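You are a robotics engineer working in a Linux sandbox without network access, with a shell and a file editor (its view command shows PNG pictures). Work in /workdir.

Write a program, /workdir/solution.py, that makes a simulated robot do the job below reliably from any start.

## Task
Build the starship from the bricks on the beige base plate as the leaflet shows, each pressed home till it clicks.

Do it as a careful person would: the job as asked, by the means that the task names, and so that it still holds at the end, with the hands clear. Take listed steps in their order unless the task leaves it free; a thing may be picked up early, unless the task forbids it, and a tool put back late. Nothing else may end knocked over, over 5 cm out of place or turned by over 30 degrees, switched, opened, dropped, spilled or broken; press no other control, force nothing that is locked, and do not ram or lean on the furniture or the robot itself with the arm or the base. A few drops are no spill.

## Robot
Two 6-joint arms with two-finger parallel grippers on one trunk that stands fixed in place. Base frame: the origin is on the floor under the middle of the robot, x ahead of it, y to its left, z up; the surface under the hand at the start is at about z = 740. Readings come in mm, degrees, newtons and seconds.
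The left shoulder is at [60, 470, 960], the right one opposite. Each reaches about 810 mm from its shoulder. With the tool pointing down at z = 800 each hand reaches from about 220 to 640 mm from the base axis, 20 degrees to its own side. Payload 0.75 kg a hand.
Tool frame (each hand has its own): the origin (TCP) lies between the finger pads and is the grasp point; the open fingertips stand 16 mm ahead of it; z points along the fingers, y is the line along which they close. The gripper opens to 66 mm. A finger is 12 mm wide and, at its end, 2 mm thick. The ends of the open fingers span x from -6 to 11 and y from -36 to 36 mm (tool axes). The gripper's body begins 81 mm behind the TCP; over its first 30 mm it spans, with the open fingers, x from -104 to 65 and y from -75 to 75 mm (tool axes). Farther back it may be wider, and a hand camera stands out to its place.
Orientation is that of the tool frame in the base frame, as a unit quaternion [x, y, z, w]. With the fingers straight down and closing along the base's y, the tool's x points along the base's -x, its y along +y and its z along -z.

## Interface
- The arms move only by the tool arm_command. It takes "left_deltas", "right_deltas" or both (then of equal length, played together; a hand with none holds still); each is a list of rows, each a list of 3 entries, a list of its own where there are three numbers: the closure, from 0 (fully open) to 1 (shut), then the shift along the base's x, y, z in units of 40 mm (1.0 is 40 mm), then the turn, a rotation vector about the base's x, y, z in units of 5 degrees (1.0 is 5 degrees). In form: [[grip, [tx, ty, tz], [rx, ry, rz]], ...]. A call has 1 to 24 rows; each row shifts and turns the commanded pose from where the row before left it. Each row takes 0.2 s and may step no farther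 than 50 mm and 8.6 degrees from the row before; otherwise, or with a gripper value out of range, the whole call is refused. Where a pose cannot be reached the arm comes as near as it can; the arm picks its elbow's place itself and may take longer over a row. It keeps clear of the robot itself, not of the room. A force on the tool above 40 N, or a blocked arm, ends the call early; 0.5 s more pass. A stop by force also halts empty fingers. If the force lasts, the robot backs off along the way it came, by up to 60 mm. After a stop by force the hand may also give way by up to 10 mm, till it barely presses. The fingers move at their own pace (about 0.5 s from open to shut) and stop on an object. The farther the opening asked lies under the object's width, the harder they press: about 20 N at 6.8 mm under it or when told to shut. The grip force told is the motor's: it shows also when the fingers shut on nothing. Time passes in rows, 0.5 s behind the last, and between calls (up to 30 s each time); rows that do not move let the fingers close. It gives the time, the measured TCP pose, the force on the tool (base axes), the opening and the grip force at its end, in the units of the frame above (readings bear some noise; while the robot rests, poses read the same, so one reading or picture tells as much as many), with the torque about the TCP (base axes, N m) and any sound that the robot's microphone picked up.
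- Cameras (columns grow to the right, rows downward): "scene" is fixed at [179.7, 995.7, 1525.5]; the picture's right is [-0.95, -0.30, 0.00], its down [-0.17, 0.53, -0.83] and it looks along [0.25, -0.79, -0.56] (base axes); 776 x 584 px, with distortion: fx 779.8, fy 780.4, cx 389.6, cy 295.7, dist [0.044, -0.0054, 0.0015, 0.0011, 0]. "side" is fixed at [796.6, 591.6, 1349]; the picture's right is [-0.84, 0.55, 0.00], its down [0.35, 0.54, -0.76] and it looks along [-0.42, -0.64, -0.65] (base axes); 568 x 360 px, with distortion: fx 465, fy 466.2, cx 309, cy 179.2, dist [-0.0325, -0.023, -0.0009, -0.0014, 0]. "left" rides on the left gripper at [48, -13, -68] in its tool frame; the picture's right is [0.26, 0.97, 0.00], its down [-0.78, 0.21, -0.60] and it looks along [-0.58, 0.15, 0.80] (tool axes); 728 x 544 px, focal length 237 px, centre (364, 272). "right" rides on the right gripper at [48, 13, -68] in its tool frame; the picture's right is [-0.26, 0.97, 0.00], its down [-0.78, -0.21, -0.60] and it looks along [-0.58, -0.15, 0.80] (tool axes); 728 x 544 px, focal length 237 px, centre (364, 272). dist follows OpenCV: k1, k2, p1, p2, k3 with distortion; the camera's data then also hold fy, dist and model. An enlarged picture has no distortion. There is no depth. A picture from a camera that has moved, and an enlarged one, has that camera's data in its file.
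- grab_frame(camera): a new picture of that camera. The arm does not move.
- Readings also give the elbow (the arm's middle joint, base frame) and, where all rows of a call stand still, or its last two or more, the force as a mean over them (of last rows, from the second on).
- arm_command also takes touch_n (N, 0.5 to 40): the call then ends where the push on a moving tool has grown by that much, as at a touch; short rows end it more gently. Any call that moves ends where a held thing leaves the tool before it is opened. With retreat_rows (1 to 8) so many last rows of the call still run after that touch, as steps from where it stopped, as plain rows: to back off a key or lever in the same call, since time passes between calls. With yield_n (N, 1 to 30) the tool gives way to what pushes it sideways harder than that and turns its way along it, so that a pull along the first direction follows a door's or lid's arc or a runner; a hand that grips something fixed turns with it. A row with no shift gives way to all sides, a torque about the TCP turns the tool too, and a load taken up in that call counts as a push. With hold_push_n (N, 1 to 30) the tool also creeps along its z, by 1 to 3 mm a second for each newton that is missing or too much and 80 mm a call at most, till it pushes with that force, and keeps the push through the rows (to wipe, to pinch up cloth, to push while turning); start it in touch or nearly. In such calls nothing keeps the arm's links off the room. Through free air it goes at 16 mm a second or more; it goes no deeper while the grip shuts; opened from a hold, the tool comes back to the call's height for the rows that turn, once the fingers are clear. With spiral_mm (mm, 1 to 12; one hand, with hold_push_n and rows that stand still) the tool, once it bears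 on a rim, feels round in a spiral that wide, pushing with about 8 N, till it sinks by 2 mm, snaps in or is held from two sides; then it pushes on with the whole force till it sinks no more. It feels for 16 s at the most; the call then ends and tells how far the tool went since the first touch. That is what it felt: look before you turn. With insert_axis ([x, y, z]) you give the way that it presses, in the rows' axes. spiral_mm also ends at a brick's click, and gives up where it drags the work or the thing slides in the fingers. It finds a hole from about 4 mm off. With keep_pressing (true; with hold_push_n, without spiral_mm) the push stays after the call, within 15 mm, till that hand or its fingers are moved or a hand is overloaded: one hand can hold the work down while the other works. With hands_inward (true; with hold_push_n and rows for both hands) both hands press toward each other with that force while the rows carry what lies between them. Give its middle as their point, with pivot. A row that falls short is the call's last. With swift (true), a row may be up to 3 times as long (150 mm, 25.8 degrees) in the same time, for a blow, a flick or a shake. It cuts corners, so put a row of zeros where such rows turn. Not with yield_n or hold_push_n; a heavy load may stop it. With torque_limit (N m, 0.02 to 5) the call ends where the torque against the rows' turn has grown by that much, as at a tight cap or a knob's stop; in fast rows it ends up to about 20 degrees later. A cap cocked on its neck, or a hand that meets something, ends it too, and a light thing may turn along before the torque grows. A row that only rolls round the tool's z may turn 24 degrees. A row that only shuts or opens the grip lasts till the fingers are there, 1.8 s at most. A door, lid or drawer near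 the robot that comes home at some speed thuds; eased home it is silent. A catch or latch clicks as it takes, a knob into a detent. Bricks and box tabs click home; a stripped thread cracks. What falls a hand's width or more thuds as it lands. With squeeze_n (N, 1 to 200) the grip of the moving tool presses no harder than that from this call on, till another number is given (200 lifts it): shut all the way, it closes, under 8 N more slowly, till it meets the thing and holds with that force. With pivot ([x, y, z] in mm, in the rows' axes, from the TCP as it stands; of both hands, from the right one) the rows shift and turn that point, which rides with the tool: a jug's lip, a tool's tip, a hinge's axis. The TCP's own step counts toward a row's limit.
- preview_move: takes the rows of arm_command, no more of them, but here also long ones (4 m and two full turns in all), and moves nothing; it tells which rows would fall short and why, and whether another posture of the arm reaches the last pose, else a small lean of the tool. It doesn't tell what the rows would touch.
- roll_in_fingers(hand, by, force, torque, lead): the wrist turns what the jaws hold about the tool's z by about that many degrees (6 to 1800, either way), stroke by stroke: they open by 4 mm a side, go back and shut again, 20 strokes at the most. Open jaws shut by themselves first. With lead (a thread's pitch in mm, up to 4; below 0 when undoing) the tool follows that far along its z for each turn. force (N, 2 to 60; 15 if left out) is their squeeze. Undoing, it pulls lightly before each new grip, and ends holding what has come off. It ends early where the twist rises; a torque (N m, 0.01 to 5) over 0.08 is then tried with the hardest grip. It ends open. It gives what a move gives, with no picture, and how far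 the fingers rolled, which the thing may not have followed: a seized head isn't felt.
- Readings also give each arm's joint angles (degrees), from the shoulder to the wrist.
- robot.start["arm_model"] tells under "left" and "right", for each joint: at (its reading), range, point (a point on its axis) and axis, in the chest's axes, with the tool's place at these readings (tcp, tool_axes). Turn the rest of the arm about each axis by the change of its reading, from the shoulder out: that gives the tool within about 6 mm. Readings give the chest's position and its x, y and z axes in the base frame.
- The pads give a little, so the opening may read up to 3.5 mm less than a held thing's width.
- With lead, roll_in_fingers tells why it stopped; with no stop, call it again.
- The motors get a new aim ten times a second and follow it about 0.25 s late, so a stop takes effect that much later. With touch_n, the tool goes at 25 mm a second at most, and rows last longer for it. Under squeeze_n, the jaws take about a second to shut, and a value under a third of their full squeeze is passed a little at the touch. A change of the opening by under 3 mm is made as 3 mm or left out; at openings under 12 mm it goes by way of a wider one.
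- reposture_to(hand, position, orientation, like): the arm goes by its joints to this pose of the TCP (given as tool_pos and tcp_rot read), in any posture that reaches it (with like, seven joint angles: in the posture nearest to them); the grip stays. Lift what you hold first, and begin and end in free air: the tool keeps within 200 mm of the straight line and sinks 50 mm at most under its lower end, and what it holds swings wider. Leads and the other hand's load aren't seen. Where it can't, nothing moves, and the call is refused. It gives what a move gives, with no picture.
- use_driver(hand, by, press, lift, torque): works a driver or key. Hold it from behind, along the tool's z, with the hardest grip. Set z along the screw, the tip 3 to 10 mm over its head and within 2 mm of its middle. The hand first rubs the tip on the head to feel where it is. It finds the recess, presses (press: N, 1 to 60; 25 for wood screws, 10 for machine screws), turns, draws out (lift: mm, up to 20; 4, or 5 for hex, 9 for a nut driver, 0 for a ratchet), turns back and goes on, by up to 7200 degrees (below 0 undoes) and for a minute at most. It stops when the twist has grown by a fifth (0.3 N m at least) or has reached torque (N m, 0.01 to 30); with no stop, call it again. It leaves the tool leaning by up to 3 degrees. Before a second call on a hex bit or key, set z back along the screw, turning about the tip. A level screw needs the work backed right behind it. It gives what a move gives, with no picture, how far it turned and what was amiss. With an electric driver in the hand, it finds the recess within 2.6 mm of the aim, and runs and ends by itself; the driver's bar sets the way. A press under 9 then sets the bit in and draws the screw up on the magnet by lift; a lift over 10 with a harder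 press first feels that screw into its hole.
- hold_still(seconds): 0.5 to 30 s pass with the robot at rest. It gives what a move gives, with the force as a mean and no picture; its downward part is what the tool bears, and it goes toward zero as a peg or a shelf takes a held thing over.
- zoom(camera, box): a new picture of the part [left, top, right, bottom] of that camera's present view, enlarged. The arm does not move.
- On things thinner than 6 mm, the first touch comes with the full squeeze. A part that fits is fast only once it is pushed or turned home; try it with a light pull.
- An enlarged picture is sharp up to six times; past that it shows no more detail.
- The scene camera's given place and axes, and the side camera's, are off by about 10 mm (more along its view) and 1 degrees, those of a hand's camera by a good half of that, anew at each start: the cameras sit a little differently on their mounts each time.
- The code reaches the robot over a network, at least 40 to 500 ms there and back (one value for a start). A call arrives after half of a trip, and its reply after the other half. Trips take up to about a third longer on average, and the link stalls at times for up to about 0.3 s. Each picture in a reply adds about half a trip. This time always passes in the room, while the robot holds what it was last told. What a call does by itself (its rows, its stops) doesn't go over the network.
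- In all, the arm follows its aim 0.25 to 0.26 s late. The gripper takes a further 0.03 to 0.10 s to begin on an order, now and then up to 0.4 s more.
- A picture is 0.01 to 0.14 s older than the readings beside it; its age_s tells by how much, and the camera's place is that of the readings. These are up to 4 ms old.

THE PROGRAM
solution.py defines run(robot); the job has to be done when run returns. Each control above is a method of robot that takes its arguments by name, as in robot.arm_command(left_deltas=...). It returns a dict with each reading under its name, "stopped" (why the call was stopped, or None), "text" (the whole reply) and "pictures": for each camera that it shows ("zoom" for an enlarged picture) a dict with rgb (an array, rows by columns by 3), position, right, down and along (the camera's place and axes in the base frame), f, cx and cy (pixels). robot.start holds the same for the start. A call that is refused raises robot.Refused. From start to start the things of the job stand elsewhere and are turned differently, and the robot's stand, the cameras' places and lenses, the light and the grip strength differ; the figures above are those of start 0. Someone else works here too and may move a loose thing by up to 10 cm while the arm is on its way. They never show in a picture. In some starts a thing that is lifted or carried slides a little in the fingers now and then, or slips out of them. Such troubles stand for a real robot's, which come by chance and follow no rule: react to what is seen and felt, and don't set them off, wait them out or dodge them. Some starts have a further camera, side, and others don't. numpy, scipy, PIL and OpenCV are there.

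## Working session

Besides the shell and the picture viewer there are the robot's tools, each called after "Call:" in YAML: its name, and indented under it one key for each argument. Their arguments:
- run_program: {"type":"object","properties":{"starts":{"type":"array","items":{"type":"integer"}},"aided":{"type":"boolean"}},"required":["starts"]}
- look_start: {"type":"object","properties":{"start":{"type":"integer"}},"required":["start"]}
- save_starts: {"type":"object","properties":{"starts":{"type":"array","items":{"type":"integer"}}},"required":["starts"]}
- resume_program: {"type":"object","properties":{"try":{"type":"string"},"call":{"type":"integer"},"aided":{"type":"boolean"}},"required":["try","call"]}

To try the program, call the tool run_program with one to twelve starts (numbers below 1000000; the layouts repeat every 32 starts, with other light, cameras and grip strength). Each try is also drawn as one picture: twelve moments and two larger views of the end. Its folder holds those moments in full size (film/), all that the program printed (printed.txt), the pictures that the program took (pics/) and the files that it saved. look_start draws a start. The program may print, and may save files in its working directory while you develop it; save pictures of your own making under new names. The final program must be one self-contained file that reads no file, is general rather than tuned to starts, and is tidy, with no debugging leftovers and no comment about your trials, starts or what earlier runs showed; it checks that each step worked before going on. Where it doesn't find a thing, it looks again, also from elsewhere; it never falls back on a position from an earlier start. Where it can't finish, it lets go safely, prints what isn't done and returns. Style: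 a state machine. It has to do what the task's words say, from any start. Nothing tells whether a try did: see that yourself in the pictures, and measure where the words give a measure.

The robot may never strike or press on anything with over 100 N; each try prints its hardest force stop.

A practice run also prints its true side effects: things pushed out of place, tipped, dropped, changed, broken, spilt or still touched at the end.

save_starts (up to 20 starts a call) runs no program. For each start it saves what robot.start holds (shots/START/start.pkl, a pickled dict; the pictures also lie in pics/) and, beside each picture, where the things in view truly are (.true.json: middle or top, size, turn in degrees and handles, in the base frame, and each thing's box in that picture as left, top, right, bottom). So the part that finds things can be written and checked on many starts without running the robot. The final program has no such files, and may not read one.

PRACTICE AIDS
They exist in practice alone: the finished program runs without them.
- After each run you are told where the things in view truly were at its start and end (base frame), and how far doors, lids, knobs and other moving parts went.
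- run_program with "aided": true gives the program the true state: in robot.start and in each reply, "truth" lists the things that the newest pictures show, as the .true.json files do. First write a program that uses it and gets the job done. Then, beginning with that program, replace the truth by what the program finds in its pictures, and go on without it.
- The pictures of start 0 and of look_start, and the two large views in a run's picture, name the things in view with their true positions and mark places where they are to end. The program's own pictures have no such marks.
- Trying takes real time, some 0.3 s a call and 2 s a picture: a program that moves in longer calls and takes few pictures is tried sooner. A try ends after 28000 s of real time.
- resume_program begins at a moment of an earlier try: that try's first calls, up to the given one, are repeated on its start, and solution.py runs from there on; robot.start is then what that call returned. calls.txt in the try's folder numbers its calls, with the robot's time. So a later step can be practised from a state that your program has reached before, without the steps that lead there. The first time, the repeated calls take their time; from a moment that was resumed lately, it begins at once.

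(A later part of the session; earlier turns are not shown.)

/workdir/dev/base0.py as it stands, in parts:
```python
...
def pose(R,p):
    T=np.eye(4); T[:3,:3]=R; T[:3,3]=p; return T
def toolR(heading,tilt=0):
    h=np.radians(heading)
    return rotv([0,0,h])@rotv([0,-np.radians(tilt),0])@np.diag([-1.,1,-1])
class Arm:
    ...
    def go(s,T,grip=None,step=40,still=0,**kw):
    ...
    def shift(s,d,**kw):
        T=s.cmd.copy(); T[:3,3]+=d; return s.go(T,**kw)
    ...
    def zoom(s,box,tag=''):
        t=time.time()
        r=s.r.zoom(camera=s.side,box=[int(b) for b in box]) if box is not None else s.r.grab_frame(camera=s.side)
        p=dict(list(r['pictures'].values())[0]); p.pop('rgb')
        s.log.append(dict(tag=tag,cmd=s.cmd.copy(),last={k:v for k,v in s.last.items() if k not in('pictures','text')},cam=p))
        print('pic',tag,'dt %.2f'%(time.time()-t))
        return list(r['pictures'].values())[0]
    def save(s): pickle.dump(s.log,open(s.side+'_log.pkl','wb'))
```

```bash
cd /workdir; cat > dev/coll.py <<'E'
def need_tilt(sh,p,hd):
    for t in range(0,50,2):
        w=p-toolR(hd,t)[:,2]*200
        if np.linalg.norm(w-sh)<592: return t
    return None
def run(robot):
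    rng=np.random.default_rng(int(robot.start['left_tool_pos'][0]*10))
    A={h:Arm(robot,h) for h in('left','right')}
    sh={'left':np.array([60,470,960.]),'right':np.array([60,-470,960.])}
    truth=robot.start['truth']
    def radial(h,p): return np.degrees(np.arctan2(p[1]-sh[h][1],p[0]-sh[h][0]))
    def park(h): A[h].go(pose(toolR(0),[300,380*(1 if h=='left' else -1),1000]))
    for h in A: park(h)
    for h,a in A.items():
        sg=1 if h=='left' else -1
        a.go(pose(toolR(-sg*20,-8),[420,sg*170,1020]))
        a.zoom(None,'survey')
        for y in (0,120):
            for x in (0,162,324,486): a.zoom([x,y,x+242,y+181],'surveyz')
        a.go(pose(toolR(-sg*20,0),[420,sg*200,900]))
        for g in (0,0.4,0.75,1):
            a.shift([0,0,0],grip=g,still=3); a.zoom([164,172,564,471],'finger')
        a.grip=0; park(h)
    P=np.array([t for t in a.last['truth'] if 'base' in t['name']][0]['centre'],float)
    h=min(sh,key=lambda h:np.linalg.norm(P-sh[h])); a=A[h]
    n=0
    while n<14:
        p=P+[rng.uniform(-40,40),rng.uniform(-40,40),rng.choice([45,55,80,140])]
        hd=radial(h,p)+rng.uniform(-60,60); t=need_tilt(sh[h],p,hd)
        if t is None or t>30: continue
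        t+=rng.uniform(0,8); n+=1
        a.go(pose(toolR(hd,t),p),grip=0.3); a.zoom([164,10,564,309],'plate')
    a.grip=0; a.shift([0,0,100]); park(h)
    for h,a in A.items():
        L=[t for t in a.last['truth'] if 'base' not in t['name'] and h==min(sh,key=lambda h:np.linalg.norm(t['centre']-sh[h]))]
        L.sort(key=lambda t:radial(h,t['centre']))
        for b in L:
            p=np.array(b['centre'],float); hd=radial(h,p); t=need_tilt(sh[h],p+[0,0,30],hd)
            R=toolR(hd,t); q=p-R[:,2]*75; q[2]=max(q[2],820)
            a.go(pose(R,q)); a.zoom([264,105,464,254],'brick')
            a.log[-1]['brick']=b
        a.shift([0,0,100]); park(h); a.save()
E
cat dev/base0.py dev/kin0.py dev/coll.py > solution.py
```

```text
(no output)
```

Call:
run_program:
  starts: [0,1,2,9,11,13,15,17,18,21,26,31]
  aided: true

```text
start 0: the program ran to its end; ended at 105 s after 106 calls; force stops 0; side effects: none; picture: runs/006_start0/film.png
truly, at the start (base frame, mm): beige base plate middle [450.0, 104.0, 751.0], turned 63.0 degrees; dark grey two-by-four brick middle [354.0, -260.0, 755.0], turned -74.0 degrees; dark grey two-by-four brick middle [499.0, -225.0, 755.0], turned 4.0 degrees; white two-by-three sloped brick middle [582.0, -1.0, 755.0], turned -33.0 degrees; white two-by-four brick middle [325.0, 52.0, 751.0], turned 133.0 degrees; white two-by-four brick middle [303.0, -51.0, 746.0], turned 133.0 degrees; red two-by-two sloped brick middle [432.0, 213.0, 755.0], turned 6.0 degrees; red two-by-two sloped brick middle [335.0, -333.0, 746.0], turned 66.0 degrees; grey two-by-six brick middle [548.0, -109.0, 755.0], turned -44.0 degrees; grey two-by-six brick middle [483.0, 220.0, 755.0], turned 87.0 degrees; black two-by-two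 brick middle [427.0, 271.0, 755.0], turned -90.0 degrees; white two-by-three brick middle [283.0, -154.0, 746.0], turned 157.0 degrees; white two-by-two sloped brick middle [472.0, -32.0, 755.0], turned 172.0 degrees; black round brick middle [468.0, -151.0, 755.0], turned 102.0 degrees; black round brick middle [458.0, 268.0, 755.0], turned 19.0 degrees; red two-by-four brick middle [304.0, 151.0, 746.0], turned -113.0 degrees
truly, at the end (base frame, mm): beige base plate middle [450.0, 104.0, 751.0], turned 63.0 degrees; dark grey two-by-four brick middle [354.0, -260.0, 755.0], turned -74.0 degrees; dark grey two-by-four brick middle [499.0, -225.0, 755.0], turned 4.0 degrees; white two-by-three sloped brick middle [582.0, -1.0, 755.0], turned -33.0 degrees; white two-by-four brick middle [325.0, 52.0, 751.0], turned 133.0 degrees; white two-by-four brick middle [303.0, -51.0, 746.0], turned 133.0 degrees; red two-by-two sloped brick middle [432.0, 213.0, 755.0], turned 6.0 degrees; red two-by-two sloped brick middle [335.0, -333.0, 746.0], turned 66.0 degrees; grey two-by-six brick middle [548.0, -109.0, 755.0], turned -44.0 degrees; grey two-by-six brick middle [483.0, 220.0, 755.0], turned 87.0 degrees; black two-by-two brick middle [427.0, 271.0, 755.0], turned -90.0 degrees; white two-by-three brick middle [283.0, -154.0, 746.0], turned 157.0 degrees; white two-by-two sloped brick middle [472.0, -32.0, 755.0], turned 172.0 degrees; black round brick middle [468.0, -151.0, 755.0], turned 102.0 degrees; black round brick middle [458.0, 268.0, 755.0], turned 19.0 degrees; red two-by-four brick middle [304.0, 151.0, 746.0], turned -113.0 degrees
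pic survey dt 0.85
pic surveyz dt 0.52
pic surveyz dt 0.62
pic surveyz dt 0.79
pic surveyz dt 0.62
pic surveyz dt 0.54
pic surveyz dt 0.72
pic surveyz dt 0.74
pic surveyz dt 0.71
pic finger dt 1.11
pic finger dt 0.86
pic finger dt 0.71
pic finger dt 1.07
pic survey dt 1.01
pic surveyz dt 0.67
pic surveyz dt 0.79
pic surveyz dt 0.89
pic surveyz dt 1.27
pic surveyz dt 0.98
pic surveyz dt 1.08
pic surveyz dt 0.78
pic surveyz dt 1.08
pic finger dt 0.57
pic finger dt 0.97
pic finger dt 0.72
pic finger dt 0.61
pic plate dt 1.09
pic plate dt 0.91
pic plate dt 1.14
pic plate dt 0.97
pic plate dt 0.75
pic plate dt 1.23
pic plate dt 0.85
pic plate dt 1.05
pic plate dt 0.95
pic plate dt 0.71
pic plate dt 0.94
pic plate dt 0.65
pic plate dt 0.72
pic plate dt 0.94
pic brick dt 1.22
pic brick dt 0.73
pic brick dt 0.53
pic brick dt 0.63
pic brick dt 1.09
pic brick dt 0.64
pic brick dt 1.16
pic brick dt 0.68
pic brick dt 1.09
pic brick dt 0.88
pic brick dt 0.57
pic brick dt 0.60
pic brick dt 0.96
pic brick dt 0.80
pic brick dt 0.81

start 1: the program ran to its end; ended at 99 s after 106 calls; force stops 0; side effects: none; picture: runs/006_start1/film.png
truly, at the start (base frame, mm): beige base plate middle [451.0, 19.0, 751.0], turned 87.0 degrees; dark grey two-by-four brick middle [294.0, 147.0, 746.0], turned 47.0 degrees; dark grey two-by-four brick middle [422.0, 151.0, 755.0], turned 43.0 degrees; white two-by-three sloped brick middle [599.0, 13.0, 755.0], turned 11.0 degrees; white two-by-four brick middle [374.0, -249.0, 755.0], turned -133.0 degrees; white two-by-four brick middle [347.0, -203.0, 755.0], turned 155.0 degrees; red two-by-two sloped brick middle [429.0, 224.0, 755.0], turned -92.0 degrees; red two-by-two sloped brick middle [540.0, 113.0, 755.0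], turned 15.0 degrees; grey two-by-six brick middle [419.0, -173.0, 755.0], turned 82.0 degrees; grey two-by-six brick middle [483.0, 220.0, 755.0], turned 87.0 degrees; black two-by-two brick middle [427.0, 271.0, 755.0], turned -90.0 degrees; white two-by-three brick middle [435.0, -302.0, 746.0], turned -25.0 degrees; white two-by-two sloped brick middle [325.0, 59.0, 748.0], turned 141.0 degrees; black round brick middle [555.0, -119.0, 755.0], turned -3.0 degrees; black round brick middle [459.0, 287.0, 755.0], turned -159.0 degrees; red two-by-four brick middle [551.0, 154.0, 755.0], turned 15.0 degrees
truly, at the end (base frame, mm): beige base plate middle [451.0, 19.0, 751.0], turned 87.0 degrees; dark grey two-by-four brick middle [294.0, 147.0, 746.0], turned 47.0 degrees; dark grey two-by-four brick middle [422.0, 151.0, 755.0], turned 43.0 degrees; white two-by-three sloped brick middle [599.0, 13.0, 755.0], turned 11.0 degrees; white two-by-four brick middle [374.0, -249.0, 755.0], turned -133.0 degrees; white two-by-four brick middle [347.0, -203.0, 755.0], turned 155.0 degrees; red two-by-two sloped brick middle [429.0, 224.0, 755.0], turned -92.0 degrees; red two-by-two sloped brick middle [540.0, 113.0, 755.0], turned 15.0 degrees; grey two-by-six brick middle [419.0, -173.0, 755.0], turned 82.0 degrees; grey two-by-six brick middle [483.0, 220.0, 755.0], turned 87.0 degrees; black two-by-two brick middle [427.0, 271.0, 755.0], turned -90.0 degrees; white two-by-three brick middle [435.0, -302.0, 746.0], turned -25.0 degrees; white two-by-two sloped brick middle [325.0, 59.0, 748.0], turned 141.0 degrees; black round brick middle [555.0, -119.0, 755.0], turned -3.0 degrees; black round brick middle [459.0, 287.0, 755.0], turned -159.0 degrees; red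 two-by-four brick middle [551.0, 154.0, 755.0], turned 15.0 degrees
pic survey dt 1.07
pic surveyz dt 0.69
pic surveyz dt 0.59
pic surveyz dt 0.70
pic surveyz dt 0.68
pic surveyz dt 0.69
pic surveyz dt 0.48
pic surveyz dt 0.72
pic surveyz dt 0.57
pic finger dt 0.79
pic finger dt 1.06
pic finger dt 0.56
pic finger dt 0.75
pic survey dt 0.73
pic surveyz dt 0.65
pic surveyz dt 0.53
pic surveyz dt 0.90
pic surveyz dt 0.43
pic surveyz dt 0.56
pic surveyz dt 0.87
pic surveyz dt 0.72
pic surveyz dt 0.62
pic finger dt 0.64
pic finger dt 0.62
pic finger dt 0.70
pic finger dt 0.55
pic plate dt 0.93
pic plate dt 0.75
pic plate dt 0.75
pic plate dt 0.67
pic plate dt 0.97
pic plate dt 0.74
pic plate dt 1.02
pic plate dt 0.78
pic plate dt 0.64
pic plate dt 1.02
pic plate dt 0.67
pic plate dt 0.81
pic plate dt 0.78
pic plate dt 0.63
pic brick dt 0.72
pic brick dt 0.60
pic brick dt 0.78
pic brick dt 0.60
pic brick dt 0.59
pic brick dt 0.90
pic brick dt 0.51
pic brick dt 0.49
pic brick dt 0.59
pic brick dt 0.84
pic brick dt 0.61
pic brick dt 0.74
pic brick dt 0.54
pic brick dt 0.51
pic brick dt 0.50

start 2: the program ran to its end; ended at 106 s after 106 calls; force stops 0; side effects: none; picture: runs/006_start2/film.png
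truly, at the start (base frame, mm): beige base plate middle [504.0, 32.0, 751.0], turned -106.0 degrees; dark grey two-by-four brick middle [665.0, 140.0, 752.0], turned -56.0 degrees; dark grey two-by-four brick middle [636.0, -96.0, 755.0], turned 94.0 degrees; white two-by-three sloped brick middle [533.0, -259.0, 755.0], turned 84.0 degrees; white two-by-four brick middle [404.0, 54.0, 755.0], turned -3.0 degrees; white two-by-four brick middle [466.0, -93.0, 755.0], turned 81.0 degrees; red two-by-two sloped brick middle [494.0, 176.0, 755.0], turned 132.0 degrees; red two-by-two sloped brick middle [604.0, -20.0, 755.0], turned 100.0 degrees; grey two-by-six brick middle [437.0, -384.0, 746.0], turned 174.0 degrees; grey two-by-six brick middle [533.0, 170.0, 755.0], turned 87.0 degrees; black two-by-two brick middle [495.0, 237.0, 755.0], turned 155.0 degrees; white two-by-three brick middle [586.0, -253.0, 755.0], turned 160.0 degrees; white two-by-two sloped brick middle [562.0, 299.0, 755.0], turned 98.0 degrees; black round brick middle [598.0, -87.0, 755.0], turned -118.0 degrees; black round brick middle [530.0, 238.0, 755.0], turned 95.0 degrees; red two-by-four brick middle [345.0, 219.0, 746.0], turned 143.0 degrees
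truly, at the end (base frame, mm): beige base plate middle [504.0, 32.0, 751.0], turned -106.0 degrees; dark grey two-by-four brick middle [665.0, 140.0, 752.0], turned -56.0 degrees; dark grey two-by-four brick middle [636.0, -96.0, 755.0], turned 94.0 degrees; white two-by-three sloped brick middle [533.0, -259.0, 755.0], turned 84.0 degrees; white two-by-four brick middle [404.0, 54.0, 755.0], turned -3.0 degrees; white two-by-four brick middle [466.0, -93.0, 755.0], turned 81.0 degrees; red two-by-two sloped brick middle [494.0, 176.0, 755.0], turned 132.0 degrees; red two-by-two sloped brick middle [604.0, -20.0, 755.0], turned 100.0 degrees; grey two-by-six brick middle [437.0, -384.0, 746.0], turned 174.0 degrees; grey two-by-six brick middle [533.0, 170.0, 755.0], turned 87.0 degrees; black two-by-two brick middle [495.0, 237.0, 755.0], turned 155.0 degrees; white two-by-three brick middle [586.0, -253.0, 755.0], turned 160.0 degrees; white two-by-two sloped brick middle [562.0, 299.0, 755.0], turned 98.0 degrees; black round brick middle [598.0, -87.0, 755.0], turned -118.0 degrees; black round brick middle [530.0, 238.0, 755.0], turned 95.0 degrees; red two-by-four brick middle [345.0, 219.0, 746.0], turned 143.0 degrees
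pic survey dt 1.24
pic surveyz dt 0.79
pic surveyz dt 0.78
pic surveyz dt 0.82
pic surveyz dt 1.06
pic surveyz dt 0.63
pic surveyz dt 0.67
pic surveyz dt 1.10
pic surveyz dt 0.81
pic finger dt 1.05
pic finger dt 0.72
pic finger dt 0.79
pic finger dt 1.16
pic survey dt 0.86
pic surveyz dt 0.70
pic surveyz dt 1.09
pic surveyz dt 0.57
pic surveyz dt 0.57
pic surveyz dt 0.70
pic surveyz dt 0.62
pic surveyz dt 0.62
pic surveyz dt 0.72
pic finger dt 0.78
pic finger dt 0.70
pic finger dt 0.67
pic finger dt 1.23
pic plate dt 1.34
pic plate dt 0.66
pic plate dt 0.63
pic plate dt 1.01
pic plate dt 0.94
pic plate dt 0.70
pic plate dt 1.20
pic plate dt 0.80
pic plate dt 0.85
pic plate dt 1.52
pic plate dt 0.90
pic plate dt 0.62
pic plate dt 1.02
pic plate dt 0.78
pic brick dt 0.66
pic brick dt 0.69
pic brick dt 0.58
pic brick dt 0.72
pic brick dt 0.66
pic brick dt 0.90
pic brick dt 0.70
pic brick dt 0.57
pic brick dt 0.58
pic brick dt 0.68
pic brick dt 0.84
pic brick dt 0.59
pic brick dt 0.68
pic brick dt 0.52
pic brick dt 0.51

start 9: the program ran to its end; ended at 116 s after 106 calls; force stops 0; side effects: none; picture: runs/006_start9/film.png
truly, at the start (base frame, mm): beige base plate middle [471.0, -144.0, 751.0], turned -85.0 degrees; dark grey two-by-four brick middle [557.0, -309.0, 755.0], turned -1.0 degrees; dark grey two-by-four brick middle [375.0, -449.0, 755.0], turned -102.0 degrees; white two-by-three sloped brick middle [287.0, -163.0, 746.0], turned 117.0 degrees; white two-by-four brick middle [603.0, -138.0, 755.0], turned -176.0 degrees; white two-by-four brick middle [422.0, -281.0, 755.0], turned 161.0 degrees; red two-by-two sloped brick middle [444.0, 32.0, 755.0], turned 9.0 degrees; red two-by-two sloped brick middle [338.0,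 -248.0, 743.0], turned 82.0 degrees; grey two-by-six brick middle [594.0, -72.0, 755.0], turned 136.0 degrees; grey two-by-six brick middle [512.0, 14.0, 755.0], turned 169.0 degrees; black two-by-two brick middle [425.0, 66.0, 755.0], turned -87.0 degrees; white two-by-three brick middle [454.0, -482.0, 746.0], turned -110.0 degrees; white two-by-two sloped brick middle [303.0, -109.0, 746.0], turned -39.0 degrees; black round brick middle [611.0, -176.0, 755.0], turned 112.0 degrees; black round brick middle [482.0, 67.0, 755.0], turned 134.0 degrees; red two-by-four brick middle [351.0, -72.0, 755.0], turned 91.0 degrees
truly, at the end (base frame, mm): beige base plate middle [471.0, -144.0, 751.0], turned -85.0 degrees; dark grey two-by-four brick middle [557.0, -309.0, 755.0], turned -1.0 degrees; dark grey two-by-four brick middle [375.0, -449.0, 755.0], turned -102.0 degrees; white two-by-three sloped brick middle [287.0, -163.0, 746.0], turned 117.0 degrees; white two-by-four brick middle [603.0, -138.0, 755.0], turned -176.0 degrees; white two-by-four brick middle [422.0, -281.0, 755.0], turned 161.0 degrees; red two-by-two sloped brick middle [444.0, 32.0, 755.0], turned 9.0 degrees; red two-by-two sloped brick middle [338.0, -248.0, 743.0], turned 82.0 degrees; grey two-by-six brick middle [594.0, -72.0, 755.0], turned 136.0 degrees; grey two-by-six brick middle [512.0, 14.0, 755.0], turned 169.0 degrees; black two-by-two brick middle [425.0, 66.0, 755.0], turned -87.0 degrees; white two-by-three brick middle [454.0, -482.0, 746.0], turned -110.0 degrees; white two-by-two sloped brick middle [303.0, -109.0, 746.0], turned -39.0 degrees; black round brick middle [611.0, -176.0, 755.0], turned 112.0 degrees; black round brick middle [482.0, 67.0, 755.0], turned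 134.0 degrees; red two-by-four brick middle [351.0, -72.0, 755.0], turned 91.0 degrees
pic survey dt 0.97
pic surveyz dt 0.72
pic surveyz dt 0.79
pic surveyz dt 1.09
pic surveyz dt 0.93
pic surveyz dt 1.04
pic surveyz dt 1.09
pic surveyz dt 1.15
pic surveyz dt 1.24
pic finger dt 1.12
pic finger dt 0.89
pic finger dt 1.14
pic finger dt 0.66
pic survey dt 1.40
pic surveyz dt 0.92
pic surveyz dt 1.31
pic surveyz dt 1.38
pic surveyz dt 0.93
pic surveyz dt 0.82
pic surveyz dt 0.81
pic surveyz dt 0.95
pic surveyz dt 1.11
pic finger dt 1.14
pic finger dt 0.88
pic finger dt 1.28
pic finger dt 1.12
pic plate dt 1.48
pic plate dt 1.14
pic plate dt 1.34
pic plate dt 1.34
pic plate dt 1.01
pic plate dt 1.03
pic plate dt 1.36
pic plate dt 1.01
pic plate dt 0.98
pic plate dt 1.38
pic plate dt 1.36
pic plate dt 1.69
pic plate dt 0.93
pic plate dt 1.26
pic brick dt 1.73
pic brick dt 1.10
pic brick dt 1.19
pic brick dt 1.06
pic brick dt 1.34
pic brick dt 1.05
pic brick dt 0.98
pic brick dt 1.30
pic brick dt 0.79
pic brick dt 0.86
pic brick dt 0.98
pic brick dt 0.74
pic brick dt 0.71
pic brick dt 1.07
pic brick dt 0.73

start 11: the program ran to its end; ended at 121 s after 106 calls; force stops 0; side effects: none; picture: runs/006_start11/film.png
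truly, at the start (base frame, mm): beige base plate middle [480.0, -116.0, 751.0], turned -46.0 degrees; dark grey two-by-four brick middle [338.0, -292.0, 746.0], turned -179.0 degrees; dark grey two-by-four brick middle [346.0, -58.0, 746.0], turned 172.0 degrees; white two-by-three sloped brick middle [375.0, -304.0, 752.0], turned 12.0 degrees; white two-by-four brick middle [622.0, -299.0, 755.0], turned -29.0 degrees; white two-by-four brick middle [417.0, -417.0, 752.0], turned -146.0 degrees; red two-by-two sloped brick middle [479.0, 74.0, 755.0], turned -92.0 degrees; red two-by-two sloped brick middle [599.0, -197.0, 755.0], turned 156.0 degrees; grey two-by-six brick middle [625.0, -83.0, 755.0], turned -37.0 degrees; grey two-by-six brick middle [533.0, 70.0, 755.0], turned 87.0 degrees; black two-by-two brick middle [477.0, 121.0, 755.0], turned -90.0 degrees; white two-by-three brick middle [366.0, -110.0, 746.0], turned 150.0 degrees; white two-by-two sloped brick middle [564.0, 17.0, 755.0], turned 43.0 degrees; black round brick middle [349.0, -342.0, 746.0], turned 144.0 degrees; black round brick middle [520.0, 125.0, 755.0], turned -178.0 degrees; red two-by-four brick middle [390.0, 34.0, 755.0], turned 70.0 degrees
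truly, at the end (base frame, mm): beige base plate middle [480.0, -116.0, 751.0], turned -46.0 degrees; dark grey two-by-four brick middle [338.0, -292.0, 746.0], turned -179.0 degrees; dark grey two-by-four brick middle [346.0, -58.0, 746.0], turned 172.0 degrees; white two-by-three sloped brick middle [375.0, -304.0, 752.0], turned 12.0 degrees; white two-by-four brick middle [622.0, -299.0, 755.0], turned -29.0 degrees; white two-by-four brick middle [417.0, -417.0, 752.0], turned -146.0 degrees; red two-by-two sloped brick middle [479.0, 74.0, 755.0], turned -92.0 degrees; red two-by-two sloped brick middle [599.0, -197.0, 755.0], turned 156.0 degrees; grey two-by-six brick middle [625.0, -83.0, 755.0], turned -37.0 degrees; grey two-by-six brick middle [533.0, 70.0, 755.0], turned 87.0 degrees; black two-by-two brick middle [477.0, 121.0, 755.0], turned -90.0 degrees; white two-by-three brick middle [366.0, -110.0, 746.0], turned 150.0 degrees; white two-by-two sloped brick middle [564.0, 17.0, 755.0], turned 43.0 degrees; black round brick middle [349.0, -342.0, 746.0], turned 144.0 degrees; black round brick middle [520.0, 125.0, 755.0], turned -178.0 degrees; red two-by-four brick middle [390.0, 34.0, 755.0], turned 70.0 degrees
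pic survey dt 1.36
pic surveyz dt 0.88
pic surveyz dt 0.84
pic surveyz dt 0.92
pic surveyz dt 1.23
pic surveyz dt 0.99
pic surveyz dt 1.15
pic surveyz dt 1.02
pic surveyz dt 1.06
pic finger dt 0.96
pic finger dt 0.69
pic finger dt 1.20
pic finger dt 1.13
pic survey dt 1.29
pic surveyz dt 0.73
pic surveyz dt 0.72
pic surveyz dt 0.66
pic surveyz dt 0.80
pic surveyz dt 0.90
pic surveyz dt 0.70
pic surveyz dt 0.92
pic surveyz dt 0.73
pic finger dt 0.71
pic finger dt 0.82
pic finger dt 1.28
pic finger dt 0.90
pic plate dt 1.16
pic plate dt 0.85
pic plate dt 0.75
pic plate dt 1.02
pic plate dt 0.86
pic plate dt 1.14
pic plate dt 0.78
pic plate dt 1.50
pic plate dt 0.62
pic plate dt 0.69
pic plate dt 0.71
pic plate dt 0.71
pic plate dt 0.82
pic plate dt 0.86
pic brick dt 0.64
pic brick dt 0.78
pic brick dt 0.64
pic brick dt 0.62
pic brick dt 0.91
pic brick dt 0.65
pic brick dt 0.65
pic brick dt 0.71
pic brick dt 0.67
pic brick dt 0.69
pic brick dt 0.55
pic brick dt 0.70
pic brick dt 0.87
pic brick dt 0.60
pic brick dt 0.69

start 13: the program ran to its end; ended at 107 s after 106 calls; force stops 0; side effects: none; picture: runs/006_start13/film.png
truly, at the start (base frame, mm): beige base plate middle [467.0, -60.0, 751.0], turned -102.0 degrees; dark grey two-by-four brick middle [340.0, -38.0, 755.0], turned -11.0 degrees; dark grey two-by-four brick middle [636.0, 65.0, 746.0], turned 90.0 degrees; white two-by-three sloped brick middle [287.0, -265.0, 746.0], turned -47.0 degrees; white two-by-four brick middle [530.0, -251.0, 755.0], turned 87.0 degrees; white two-by-four brick middle [585.0, -178.0, 755.0], turned 82.0 degrees; red two-by-two sloped brick middle [429.0, 124.0, 755.0], turned -92.0 degrees; red two-by-two sloped brick middle [281.0, -216.0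, 746.0], turned -19.0 degrees; grey two-by-six brick middle [303.0, -119.0, 746.0], turned -85.0 degrees; grey two-by-six brick middle [483.0, 120.0, 755.0], turned 87.0 degrees; black two-by-two brick middle [427.0, 171.0, 755.0], turned -90.0 degrees; white two-by-three brick middle [533.0, -307.0, 755.0], turned -31.0 degrees; white two-by-two sloped brick middle [517.0, 160.0, 755.0], turned -99.0 degrees; black round brick middle [324.0, -386.0, 746.0], turned -85.0 degrees; black round brick middle [480.0, 188.0, 755.0], turned 95.0 degrees; red two-by-four brick middle [554.0, 40.0, 755.0], turned -175.0 degrees
truly, at the end (base frame, mm): beige base plate middle [467.0, -60.0, 751.0], turned -102.0 degrees; dark grey two-by-four brick middle [340.0, -38.0, 755.0], turned -11.0 degrees; dark grey two-by-four brick middle [636.0, 65.0, 746.0], turned 90.0 degrees; white two-by-three sloped brick middle [287.0, -265.0, 746.0], turned -47.0 degrees; white two-by-four brick middle [530.0, -251.0, 755.0], turned 87.0 degrees; white two-by-four brick middle [585.0, -178.0, 755.0], turned 82.0 degrees; red two-by-two sloped brick middle [429.0, 124.0, 755.0], turned -92.0 degrees; red two-by-two sloped brick middle [281.0, -216.0, 746.0], turned -19.0 degrees; grey two-by-six brick middle [303.0, -119.0, 746.0], turned -85.0 degrees; grey two-by-six brick middle [483.0, 120.0, 755.0], turned 87.0 degrees; black two-by-two brick middle [427.0, 171.0, 755.0], turned -90.0 degrees; white two-by-three brick middle [533.0, -307.0, 755.0], turned -31.0 degrees; white two-by-two sloped brick middle [517.0, 160.0, 755.0], turned -99.0 degrees; black round brick middle [324.0, -386.0, 746.0], turned -85.0 degrees; black round brick middle [480.0, 188.0, 755.0], turned 95.0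 degrees; red two-by-four brick middle [554.0, 40.0, 755.0], turned -175.0 degrees
pic survey dt 1.15
pic surveyz dt 0.70
pic surveyz dt 0.70
pic surveyz dt 0.79
pic surveyz dt 0.68
pic surveyz dt 0.77
pic surveyz dt 1.03
pic surveyz dt 0.91
pic surveyz dt 1.01
pic finger dt 1.42
pic finger dt 0.76
pic finger dt 0.67
pic finger dt 1.20
pic survey dt 0.88
pic surveyz dt 0.85
pic surveyz dt 0.74
pic surveyz dt 1.10
pic surveyz dt 0.62
pic surveyz dt 0.79
pic surveyz dt 0.94
pic surveyz dt 0.66
pic surveyz dt 0.59
pic finger dt 0.78
pic finger dt 0.75
pic finger dt 0.94
pic finger dt 1.23
pic plate dt 0.78
pic plate dt 0.66
pic plate dt 0.63
pic plate dt 0.96
pic plate dt 0.63
pic plate dt 0.74
pic plate dt 0.64
pic plate dt 0.80
pic plate dt 0.80
pic plate dt 1.24
pic plate dt 0.93
pic plate dt 0.74
pic plate dt 1.04
pic plate dt 0.97
pic brick dt 1.02
pic brick dt 0.85
pic brick dt 1.43
pic brick dt 0.62
pic brick dt 0.68
pic brick dt 0.96
pic brick dt 0.66
pic brick dt 0.72
pic brick dt 0.67
pic brick dt 1.02
pic brick dt 0.66
pic brick dt 0.83
pic brick dt 0.98
pic brick dt 0.62
pic brick dt 0.71

start 15: the program ran to its end; ended at 86 s after 106 calls; force stops 0; side effects: none; picture: runs/006_start15/film.png
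truly, at the start (base frame, mm): beige base plate middle [504.0, -76.0, 751.0], turned 81.0 degrees; dark grey two-by-four brick middle [498.0, -252.0, 755.0], turned 157.0 degrees; dark grey two-by-four brick middle [443.0, -393.0, 746.0], turned -131.0 degrees; white two-by-three sloped brick middle [385.0, -199.0, 755.0], turned 33.0 degrees; white two-by-four brick middle [306.0, -3.0, 746.0], turned -93.0 degrees; white two-by-four brick middle [332.0, -298.0, 752.0], turned -137.0 degrees; red two-by-two sloped brick middle [429.0, 124.0, 755.0], turned -92.0 degrees; red two-by-two sloped brick middle [339.0, -66.0, 755.0], turned -165.0 degrees; grey two-by-six brick middle [333.0, 53.0, 753.0], turned 47.0 degrees; grey two-by-six brick middle [483.0, 120.0, 755.0], turned 87.0 degrees; black two-by-two brick middle [449.0, 191.0, 755.0], turned -81.0 degrees; white two-by-three brick middle [379.0, -397.0, 746.0], turned 159.0 degrees; white two-by-two sloped brick middle [303.0, -84.0, 746.0], turned 133.0 degrees; black round brick middle [370.0, -146.0, 755.0], turned 154.0 degrees; black round brick middle [437.0, 157.0, 755.0], turned 173.0 degrees; red two-by-four brick middle [295.0, 149.0, 746.0], turned -91.0 degrees
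truly, at the end (base frame, mm): beige base plate middle [504.0, -76.0, 751.0], turned 81.0 degrees; dark grey two-by-four brick middle [498.0, -252.0, 755.0], turned 157.0 degrees; dark grey two-by-four brick middle [443.0, -393.0, 746.0], turned -131.0 degrees; white two-by-three sloped brick middle [385.0, -199.0, 755.0], turned 33.0 degrees; white two-by-four brick middle [306.0, -3.0, 746.0], turned -93.0 degrees; white two-by-four brick middle [332.0, -298.0, 752.0], turned -137.0 degrees; red two-by-two sloped brick middle [429.0, 124.0, 755.0], turned -92.0 degrees; red two-by-two sloped brick middle [339.0, -66.0, 755.0], turned -165.0 degrees; grey two-by-six brick middle [333.0, 53.0, 753.0], turned 47.0 degrees; grey two-by-six brick middle [483.0, 120.0, 755.0], turned 87.0 degrees; black two-by-two brick middle [449.0, 191.0, 755.0], turned -81.0 degrees; white two-by-three brick middle [379.0, -397.0, 746.0], turned 159.0 degrees; white two-by-two sloped brick middle [303.0, -84.0, 746.0], turned 133.0 degrees; black round brick middle [370.0, -146.0, 755.0], turned 154.0 degrees; black round brick middle [437.0, 157.0, 755.0], turned 173.0 degrees; red two-by-four brick middle [295.0, 149.0, 746.0], turned -91.0 degrees
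pic survey dt 0.79
pic surveyz dt 0.43
pic surveyz dt 0.43
pic surveyz dt 0.44
pic surveyz dt 0.48
pic surveyz dt 0.39
pic surveyz dt 0.59
pic surveyz dt 0.51
pic surveyz dt 0.49
pic finger dt 0.66
pic finger dt 0.96
pic finger dt 0.63
pic finger dt 0.72
pic survey dt 0.65
pic surveyz dt 0.56
pic surveyz dt 0.44
pic surveyz dt 0.63
pic surveyz dt 0.42
pic surveyz dt 0.57
pic surveyz dt 0.76
pic surveyz dt 0.77
pic surveyz dt 0.58
pic finger dt 1.46
pic finger dt 0.90
pic finger dt 0.92
pic finger dt 0.61
pic plate dt 0.83
pic plate dt 0.65
pic plate dt 1.08
pic plate dt 0.89
pic plate dt 0.92
pic plate dt 0.78
pic plate dt 1.06
pic plate dt 0.88
pic plate dt 0.79
pic plate dt 1.24
pic plate dt 0.75
pic plate dt 0.71
pic plate dt 1.01
pic plate dt 0.73
pic brick dt 0.59
pic brick dt 0.73
pic brick dt 0.81
pic brick dt 0.67
pic brick dt 1.02
pic brick dt 0.61
pic brick dt 0.71
pic brick dt 0.69
pic brick dt 0.70
pic brick dt 1.05
pic brick dt 0.61
pic brick dt 0.85
pic brick dt 0.87
pic brick dt 0.72
pic brick dt 1.48

start 17: the program ran to its end; ended at 119 s after 106 calls; force stops 0; side effects: none; picture: runs/006_start17/film.png
truly, at the start (base frame, mm): beige base plate middle [509.0, -96.0, 751.0], turned -138.0 degrees; dark grey two-by-four brick middle [621.0, -47.0, 755.0], turned 81.0 degrees; dark grey two-by-four brick middle [330.0, -179.0, 746.0], turned -97.0 degrees; white two-by-three sloped brick middle [576.0, -227.0, 755.0], turned -85.0 degrees; white two-by-four brick middle [435.0, -202.0, 755.0], turned 179.0 degrees; white two-by-four brick middle [485.0, -256.0, 755.0], turned 110.0 degrees; red two-by-two sloped brick middle [500.0, 52.0, 755.0], turned -95.0 degrees; red two-by-two sloped brick middle [386.0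, -90.0, 746.0], turned 171.0 degrees; grey two-by-six brick middle [480.0, -441.0, 752.0], turned 88.0 degrees; grey two-by-six brick middle [554.0, 46.0, 755.0], turned 85.0 degrees; black two-by-two brick middle [501.0, 100.0, 755.0], turned -93.0 degrees; white two-by-three brick middle [549.0, -421.0, 755.0], turned -70.0 degrees; white two-by-two sloped brick middle [599.0, 71.0, 755.0], turned -152.0 degrees; black round brick middle [627.0, -215.0, 755.0], turned 145.0 degrees; black round brick middle [555.0, 114.0, 755.0], turned 92.0 degrees; red two-by-four brick middle [639.0, 25.0, 755.0], turned 35.0 degrees
truly, at the end (base frame, mm): beige base plate middle [509.0, -96.0, 751.0], turned -138.0 degrees; dark grey two-by-four brick middle [621.0, -47.0, 755.0], turned 81.0 degrees; dark grey two-by-four brick middle [330.0, -179.0, 746.0], turned -97.0 degrees; white two-by-three sloped brick middle [576.0, -227.0, 755.0], turned -85.0 degrees; white two-by-four brick middle [435.0, -202.0, 755.0], turned 179.0 degrees; white two-by-four brick middle [485.0, -256.0, 755.0], turned 110.0 degrees; red two-by-two sloped brick middle [500.0, 52.0, 755.0], turned -95.0 degrees; red two-by-two sloped brick middle [386.0, -90.0, 746.0], turned 171.0 degrees; grey two-by-six brick middle [480.0, -441.0, 752.0], turned 88.0 degrees; grey two-by-six brick middle [554.0, 46.0, 755.0], turned 85.0 degrees; black two-by-two brick middle [501.0, 100.0, 755.0], turned -93.0 degrees; white two-by-three brick middle [549.0, -421.0, 755.0], turned -70.0 degrees; white two-by-two sloped brick middle [599.0, 71.0, 755.0], turned -152.0 degrees; black round brick middle [627.0, -215.0, 755.0], turned 145.0 degrees; black round brick middle [555.0, 114.0, 755.0], turned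 92.0 degrees; red two-by-four brick middle [639.0, 25.0, 755.0], turned 35.0 degrees
pic survey dt 0.96
pic surveyz dt 0.71
pic surveyz dt 0.87
pic surveyz dt 0.66
pic surveyz dt 0.96
pic surveyz dt 0.90
pic surveyz dt 0.82
pic surveyz dt 0.98
pic surveyz dt 1.22
pic finger dt 1.11
pic finger dt 0.94
pic finger dt 1.40
pic finger dt 0.89
pic survey dt 1.40
pic surveyz dt 0.98
pic surveyz dt 1.16
pic surveyz dt 0.96
pic surveyz dt 1.01
pic surveyz dt 0.80
pic surveyz dt 0.69
pic surveyz dt 0.84
pic surveyz dt 0.92
pic finger dt 1.09
pic finger dt 0.82
pic finger dt 1.53
pic finger dt 1.12
pic plate dt 1.20
pic plate dt 0.80
pic plate dt 0.82
pic plate dt 1.07
pic plate dt 0.90
pic plate dt 0.71
pic plate dt 1.31
pic plate dt 0.89
pic plate dt 0.86
pic plate dt 1.16
pic plate dt 0.86
pic plate dt 1.24
pic plate dt 0.97
pic plate dt 1.21
pic brick dt 1.07
pic brick dt 0.70
pic brick dt 1.03
pic brick dt 1.14
pic brick dt 0.78
pic brick dt 0.82
pic brick dt 1.07
pic brick dt 0.63
pic brick dt 0.64
pic brick dt 0.85
pic brick dt 0.66
pic brick dt 0.77
pic brick dt 0.84
pic brick dt 0.75
pic brick dt 0.63

start 18: the program ran to its end; ended at 128 s after 106 calls; force stops 0; side effects: none; picture: runs/006_start18/film.png
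truly, at the start (base frame, mm): beige base plate middle [527.0, -29.0, 751.0], turned 88.0 degrees; dark grey two-by-four brick middle [466.0, -376.0, 746.0], turned 93.0 degrees; dark grey two-by-four brick middle [615.0, -138.0, 755.0], turned 23.0 degrees; white two-by-three sloped brick middle [347.0, -91.0, 746.0], turned -81.0 degrees; white two-by-four brick middle [373.0, 27.0, 748.0], turned 80.0 degrees; white two-by-four brick middle [344.0, 18.0, 746.0], turned 145.0 degrees; red two-by-two sloped brick middle [479.0, 174.0, 755.0], turned -92.0 degrees; red two-by-two sloped brick middle [455.0, -301.0, 755.0], turned 127.0 degrees; grey two-by-six brick middle [558.0, -375.0, 746.0], turned 160.0 degrees; grey two-by-six brick middle [521.0, 183.0, 755.0], turned 110.0 degrees; black two-by-two brick middle [484.0, 243.0, 755.0], turned -10.0 degrees; white two-by-three brick middle [375.0, -353.0, 746.0], turned 40.0 degrees; white two-by-two sloped brick middle [414.0, -55.0, 755.0], turned -151.0 degrees; black round brick middle [438.0, -3.0, 755.0], turned -96.0 degrees; black round brick middle [530.0, 238.0, 755.0], turned 95.0 degrees; red two-by-four brick middle [340.0, 208.0, 746.0], turned 111.0 degrees
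truly, at the end (base frame, mm): beige base plate middle [527.0, -29.0, 751.0], turned 88.0 degrees; dark grey two-by-four brick middle [466.0, -376.0, 746.0], turned 93.0 degrees; dark grey two-by-four brick middle [615.0, -138.0, 755.0], turned 23.0 degrees; white two-by-three sloped brick middle [347.0, -91.0, 746.0], turned -81.0 degrees; white two-by-four brick middle [373.0, 27.0, 748.0], turned 80.0 degrees; white two-by-four brick middle [344.0, 18.0, 746.0], turned 145.0 degrees; red two-by-two sloped brick middle [479.0, 174.0, 755.0], turned -92.0 degrees; red two-by-two sloped brick middle [455.0, -301.0, 755.0], turned 127.0 degrees; grey two-by-six brick middle [558.0, -375.0, 746.0], turned 160.0 degrees; grey two-by-six brick middle [521.0, 183.0, 755.0], turned 110.0 degrees; black two-by-two brick middle [484.0, 243.0, 755.0], turned -10.0 degrees; white two-by-three brick middle [375.0, -353.0, 746.0], turned 40.0 degrees; white two-by-two sloped brick middle [414.0, -55.0, 755.0], turned -151.0 degrees; black round brick middle [438.0, -3.0, 755.0], turned -96.0 degrees; black round brick middle [530.0, 238.0, 755.0], turned 95.0 degrees; red two-by-four brick middle [340.0, 208.0, 746.0], turned 111.0 degrees
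pic survey dt 1.28
pic surveyz dt 0.83
pic surveyz dt 0.88
pic surveyz dt 1.20
pic surveyz dt 1.09
pic surveyz dt 1.19
pic surveyz dt 1.33
pic surveyz dt 1.12
pic surveyz dt 1.52
pic finger dt 0.93
pic finger dt 1.30
pic finger dt 0.91
pic finger dt 0.80
pic survey dt 1.38
pic surveyz dt 1.02
pic surveyz dt 1.03
pic surveyz dt 0.78
pic surveyz dt 0.91
pic surveyz dt 1.13
pic surveyz dt 1.02
pic surveyz dt 1.03
pic surveyz dt 1.08
pic finger dt 1.39
pic finger dt 0.93
pic finger dt 1.01
pic finger dt 0.84
pic plate dt 0.68
pic plate dt 1.17
pic plate dt 0.85
pic plate dt 1.27
pic plate dt 0.86
pic plate dt 1.36
pic plate dt 0.78
pic plate dt 0.90
pic plate dt 1.30
pic plate dt 1.02
pic plate dt 1.38
pic plate dt 1.20
pic plate dt 1.22
pic plate dt 1.12
pic brick dt 1.48
pic brick dt 0.97
pic brick dt 1.10
pic brick dt 1.19
pic brick dt 0.85
pic brick dt 0.73
pic brick dt 1.07
pic brick dt 0.94
pic brick dt 0.78
pic brick dt 0.73
pic brick dt 0.78
pic brick dt 0.75
pic brick dt 0.74
pic brick dt 0.96
pic brick dt 0.61

start 21: the program ran to its end; ended at 140 s after 106 calls; force stops 0; side effects: none; picture: runs/006_start21/film.png
truly, at the start (base frame, mm): beige base plate middle [425.0, 204.0, 751.0], turned -157.0 degrees; dark grey two-by-four brick middle [557.0, 284.0, 755.0], turned -81.0 degrees; dark grey two-by-four brick middle [299.0, 177.0, 746.0], turned -32.0 degrees; white two-by-three sloped brick middle [430.0, -78.0, 755.0], turned -156.0 degrees; white two-by-four brick middle [324.0, -220.0, 746.0], turned 101.0 degrees; white two-by-four brick middle [436.0, -1.0, 755.0], turned 69.0 degrees; red two-by-two sloped brick middle [420.0, 329.0, 755.0], turned 17.0 degrees; red two-by-two sloped brick middle [355.0, 94.0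, 755.0], turned -30.0 degrees; grey two-by-six brick middle [600.0, 181.0, 755.0], turned -1.0 degrees; grey two-by-six brick middle [483.0, 320.0, 755.0], turned 87.0 degrees; black two-by-two brick middle [427.0, 371.0, 755.0], turned -90.0 degrees; white two-by-three brick middle [468.0, -150.0, 755.0], turned 179.0 degrees; white two-by-two sloped brick middle [619.0, 251.0, 746.0], turned -166.0 degrees; black round brick middle [306.0, -75.0, 746.0], turned -151.0 degrees; black round brick middle [480.0, 388.0, 755.0], turned 95.0 degrees; red two-by-four brick middle [502.0, 553.0, 746.0], turned -115.0 degrees
truly, at the end (base frame, mm): beige base plate middle [425.0, 204.0, 751.0], turned -157.0 degrees; dark grey two-by-four brick middle [557.0, 284.0, 755.0], turned -81.0 degrees; dark grey two-by-four brick middle [299.0, 177.0, 746.0], turned -32.0 degrees; white two-by-three sloped brick middle [430.0, -78.0, 755.0], turned -156.0 degrees; white two-by-four brick middle [324.0, -220.0, 746.0], turned 101.0 degrees; white two-by-four brick middle [436.0, -1.0, 755.0], turned 69.0 degrees; red two-by-two sloped brick middle [420.0, 329.0, 755.0], turned 17.0 degrees; red two-by-two sloped brick middle [355.0, 94.0, 755.0], turned -30.0 degrees; grey two-by-six brick middle [600.0, 181.0, 755.0], turned -1.0 degrees; grey two-by-six brick middle [483.0, 320.0, 755.0], turned 87.0 degrees; black two-by-two brick middle [427.0, 371.0, 755.0], turned -90.0 degrees; white two-by-two sloped brick middle [619.0, 251.0, 746.0], turned -166.0 degrees; black round brick middle [306.0, -75.0, 746.0], turned -151.0 degrees; black round brick middle [480.0, 388.0, 755.0], turned 95.0 degrees; red two-by-four brick middle [502.0, 553.0, 746.0], turned -115.0 degrees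; light blue two-by-two sloped brick middle [324.0, 301.0, 748.0], turned 104.0 degrees
pic survey dt 1.41
pic surveyz dt 1.03
pic surveyz dt 1.08
pic surveyz dt 1.01
pic surveyz dt 1.29
pic surveyz dt 1.09
pic surveyz dt 1.35
pic surveyz dt 0.99
pic surveyz dt 1.21
pic finger dt 0.83
pic finger dt 1.16
pic finger dt 0.97
pic finger dt 1.09
pic survey dt 1.07
pic surveyz dt 1.11
pic surveyz dt 0.97
pic surveyz dt 1.05
pic surveyz dt 1.07
pic surveyz dt 1.05
pic surveyz dt 0.89
pic surveyz dt 0.95
pic surveyz dt 1.04
pic finger dt 1.00
pic finger dt 1.29
pic finger dt 1.15
pic finger dt 1.75
pic plate dt 1.68
pic plate dt 1.12
pic plate dt 1.07
pic plate dt 0.91
pic plate dt 1.66
pic plate dt 0.81
pic plate dt 1.41
pic plate dt 1.52
pic plate dt 1.55
pic plate dt 1.03
pic plate dt 0.86
pic plate dt 1.17
pic plate dt 0.83
pic plate dt 1.08
pic brick dt 1.09
pic brick dt 0.91
pic brick dt 1.09
pic brick dt 0.89
pic brick dt 0.68
pic brick dt 1.05
pic brick dt 0.76
pic brick dt 0.71
pic brick dt 1.08
pic brick dt 0.86
pic brick dt 0.75
pic brick dt 0.66
pic brick dt 0.89
pic brick dt 0.71
pic brick dt 0.73

start 26: the program ran to its end; ended at 126 s after 106 calls; force stops 0; side effects: none; picture: runs/006_start26/film.png
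truly, at the start (base frame, mm): beige base plate middle [447.0, 68.0, 751.0], turned 176.0 degrees; dark grey two-by-four brick middle [404.0, -99.0, 755.0], turned 45.0 degrees; dark grey two-by-four brick middle [605.0, 42.0, 755.0], turned -177.0 degrees; white two-by-three sloped brick middle [305.0, -182.0, 746.0], turned 47.0 degrees; white two-by-four brick middle [566.0, -123.0, 755.0], turned -2.0 degrees; white two-by-four brick middle [538.0, -279.0, 752.0], turned -99.0 degrees; red two-by-two sloped brick middle [441.0, 214.0, 755.0], turned -94.0 degrees; red two-by-two sloped brick middle [298.0, -14.0, 746.0], turned -2.0 degrees; grey two-by-six brick middle [388.0, -274.0, 753.0], turned -146.0 degrees; grey two-by-six brick middle [495.0, 209.0, 755.0], turned 86.0 degrees; black two-by-two brick middle [461.0, 280.0, 755.0], turned -118.0 degrees; white two-by-three brick middle [297.0, -128.0, 746.0], turned 0.0 degrees; white two-by-two sloped brick middle [634.0, 256.0, 748.0], turned -53.0 degrees; black round brick middle [305.0, 149.0, 746.0], turned -13.0 degrees; black round brick middle [494.0, 277.0, 755.0], turned 93.0 degrees; red two-by-four brick middle [544.0, 249.0, 755.0], turned 157.0 degrees
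truly, at the end (base frame, mm): beige base plate middle [447.0, 68.0, 751.0], turned 176.0 degrees; dark grey two-by-four brick middle [404.0, -99.0, 755.0], turned 45.0 degrees; dark grey two-by-four brick middle [605.0, 42.0, 755.0], turned -177.0 degrees; white two-by-three sloped brick middle [305.0, -182.0, 746.0], turned 47.0 degrees; white two-by-four brick middle [566.0, -123.0, 755.0], turned -2.0 degrees; white two-by-four brick middle [538.0, -279.0, 752.0], turned -99.0 degrees; red two-by-two sloped brick middle [441.0, 214.0, 755.0], turned -94.0 degrees; red two-by-two sloped brick middle [298.0, -14.0, 746.0], turned -2.0 degrees; grey two-by-six brick middle [388.0, -274.0, 753.0], turned -146.0 degrees; grey two-by-six brick middle [495.0, 209.0, 755.0], turned 86.0 degrees; black two-by-two brick middle [461.0, 280.0, 755.0], turned -118.0 degrees; white two-by-three brick middle [297.0, -128.0, 746.0], turned 0.0 degrees; white two-by-two sloped brick middle [634.0, 256.0, 748.0], turned -53.0 degrees; black round brick middle [305.0, 149.0, 746.0], turned -13.0 degrees; black round brick middle [494.0, 277.0, 755.0], turned 93.0 degrees; red two-by-four brick middle [544.0, 249.0, 755.0], turned 157.0 degrees
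pic survey dt 1.39
pic surveyz dt 0.97
pic surveyz dt 0.83
pic surveyz dt 1.07
pic surveyz dt 1.05
pic surveyz dt 1.14
pic surveyz dt 1.40
pic surveyz dt 1.08
pic surveyz dt 1.55
pic finger dt 0.89
pic finger dt 0.97
pic finger dt 1.33
pic finger dt 0.82
pic survey dt 1.46
pic surveyz dt 0.93
pic surveyz dt 1.21
pic surveyz dt 0.79
pic surveyz dt 0.98
pic surveyz dt 1.14
pic surveyz dt 1.09
pic surveyz dt 1.07
pic surveyz dt 1.15
pic finger dt 1.33
pic finger dt 0.87
pic finger dt 0.96
pic finger dt 0.73
pic plate dt 0.74
pic plate dt 0.83
pic plate dt 1.17
pic plate dt 0.91
pic plate dt 0.93
pic plate dt 1.21
pic plate dt 1.15
pic plate dt 0.88
pic plate dt 1.08
pic plate dt 0.89
pic plate dt 1.10
pic plate dt 0.84
pic plate dt 0.96
pic plate dt 1.06
pic brick dt 1.14
pic brick dt 1.17
pic brick dt 1.08
pic brick dt 0.86
pic brick dt 0.87
pic brick dt 1.07
pic brick dt 0.76
pic brick dt 0.70
pic brick dt 0.71
pic brick dt 0.84
pic brick dt 0.65
pic brick dt 0.99
pic brick dt 0.68
pic brick dt 0.73
pic brick dt 0.83

start 31: the program ran to its end; ended at 91 s after 106 calls; force stops 0; side effects: none; picture: runs/006_start31/film.png
truly, at the start (base frame, mm): beige base plate middle [473.0, -103.0, 751.0], turned 7.0 degrees; dark grey two-by-four brick middle [387.0, -275.0, 755.0], turned -177.0 degrees; dark grey two-by-four brick middle [524.0, -426.0, 755.0], turned 111.0 degrees; white two-by-three sloped brick middle [438.0, -363.0, 755.0], turned 157.0 degrees; white two-by-four brick middle [529.0, -280.0, 755.0], turned -16.0 degrees; white two-by-four brick middle [305.0, -470.0, 746.0], turned 61.0 degrees; red two-by-two sloped brick middle [429.0, 24.0, 755.0], turned -92.0 degrees; red two-by-two sloped brick middle [595.0,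 -311.0, 755.0], turned -169.0 degrees; grey two-by-six brick middle [299.0, -375.0, 746.0], turned 114.0 degrees; grey two-by-six brick middle [498.0, -3.0, 755.0], turned -44.0 degrees; black two-by-two brick middle [427.0, 72.0, 755.0], turned -90.0 degrees; white two-by-three brick middle [362.0, -178.0, 755.0], turned -9.0 degrees; white two-by-two sloped brick middle [329.0, 74.0, 749.0], turned 90.0 degrees; black round brick middle [470.0, -261.0, 755.0], turned 124.0 degrees; black round brick middle [469.0, 77.0, 755.0], turned 132.0 degrees; red two-by-four brick middle [578.0, -23.0, 755.0], turned 7.0 degrees
truly, at the end (base frame, mm): beige base plate middle [465.0, -115.0, 751.0], turned 9.0 degrees; dark grey two-by-four brick middle [387.0, -275.0, 755.0], turned -177.0 degrees; dark grey two-by-four brick middle [524.0, -426.0, 755.0], turned 111.0 degrees; white two-by-three sloped brick middle [438.0, -363.0, 755.0], turned 157.0 degrees; white two-by-four brick middle [529.0, -280.0, 755.0], turned -16.0 degrees; white two-by-four brick middle [305.0, -470.0, 746.0], turned 61.0 degrees; red two-by-two sloped brick middle [373.0, 32.0, 755.0], turned -89.0 degrees; red two-by-two sloped brick middle [595.0, -311.0, 755.0], turned -169.0 degrees; grey two-by-six brick middle [299.0, -375.0, 746.0], turned 114.0 degrees; grey two-by-six brick middle [498.0, -3.0, 755.0], turned -44.0 degrees; black two-by-two brick middle [427.0, 72.0, 755.0], turned -90.0 degrees; white two-by-three brick middle [362.0, -178.0, 755.0], turned -9.0 degrees; white two-by-two sloped brick middle [329.0, 74.0, 749.0], turned 90.0 degrees; black round brick middle [470.0, -261.0, 755.0], turned 124.0 degrees; black round brick middle [469.0, 77.0, 755.0], turned 132.0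 degrees; red two-by-four brick middle [578.0, -23.0, 755.0], turned 7.0 degrees
pic survey dt 0.83
pic surveyz dt 0.40
pic surveyz dt 0.45
pic surveyz dt 0.59
pic surveyz dt 0.61
pic surveyz dt 0.47
pic surveyz dt 0.58
pic surveyz dt 0.55
pic surveyz dt 0.62
pic finger dt 0.65
pic finger dt 1.14
pic finger dt 0.76
pic finger dt 0.64
pic survey dt 0.66
pic surveyz dt 0.67
pic surveyz dt 0.46
pic surveyz dt 0.50
pic surveyz dt 0.73
pic surveyz dt 0.71
pic surveyz dt 0.65
pic surveyz dt 0.60
pic surveyz dt 0.77
pic finger dt 1.39
pic finger dt 0.90
pic finger dt 0.73
pic finger dt 0.73
pic plate dt 0.61
pic plate dt 1.07
pic plate dt 0.97
pic plate dt 0.59
pic plate dt 0.56
pic plate dt 0.69
pic plate dt 0.75
pic plate dt 1.10
pic plate dt 0.75
pic plate dt 0.54
pic plate dt 0.91
pic plate dt 1.18
pic plate dt 0.59
pic plate dt 0.88
pic brick dt 0.94
pic brick dt 0.57
pic brick dt 0.46
pic brick dt 0.64
pic brick dt 0.62
pic brick dt 0.65
pic brick dt 0.68
pic brick dt 0.95
pic brick dt 0.71
pic brick dt 0.60
pic brick dt 1.11
pic brick dt 0.90
pic brick dt 1.08
pic brick dt 0.89
pic brick dt 0.66
```

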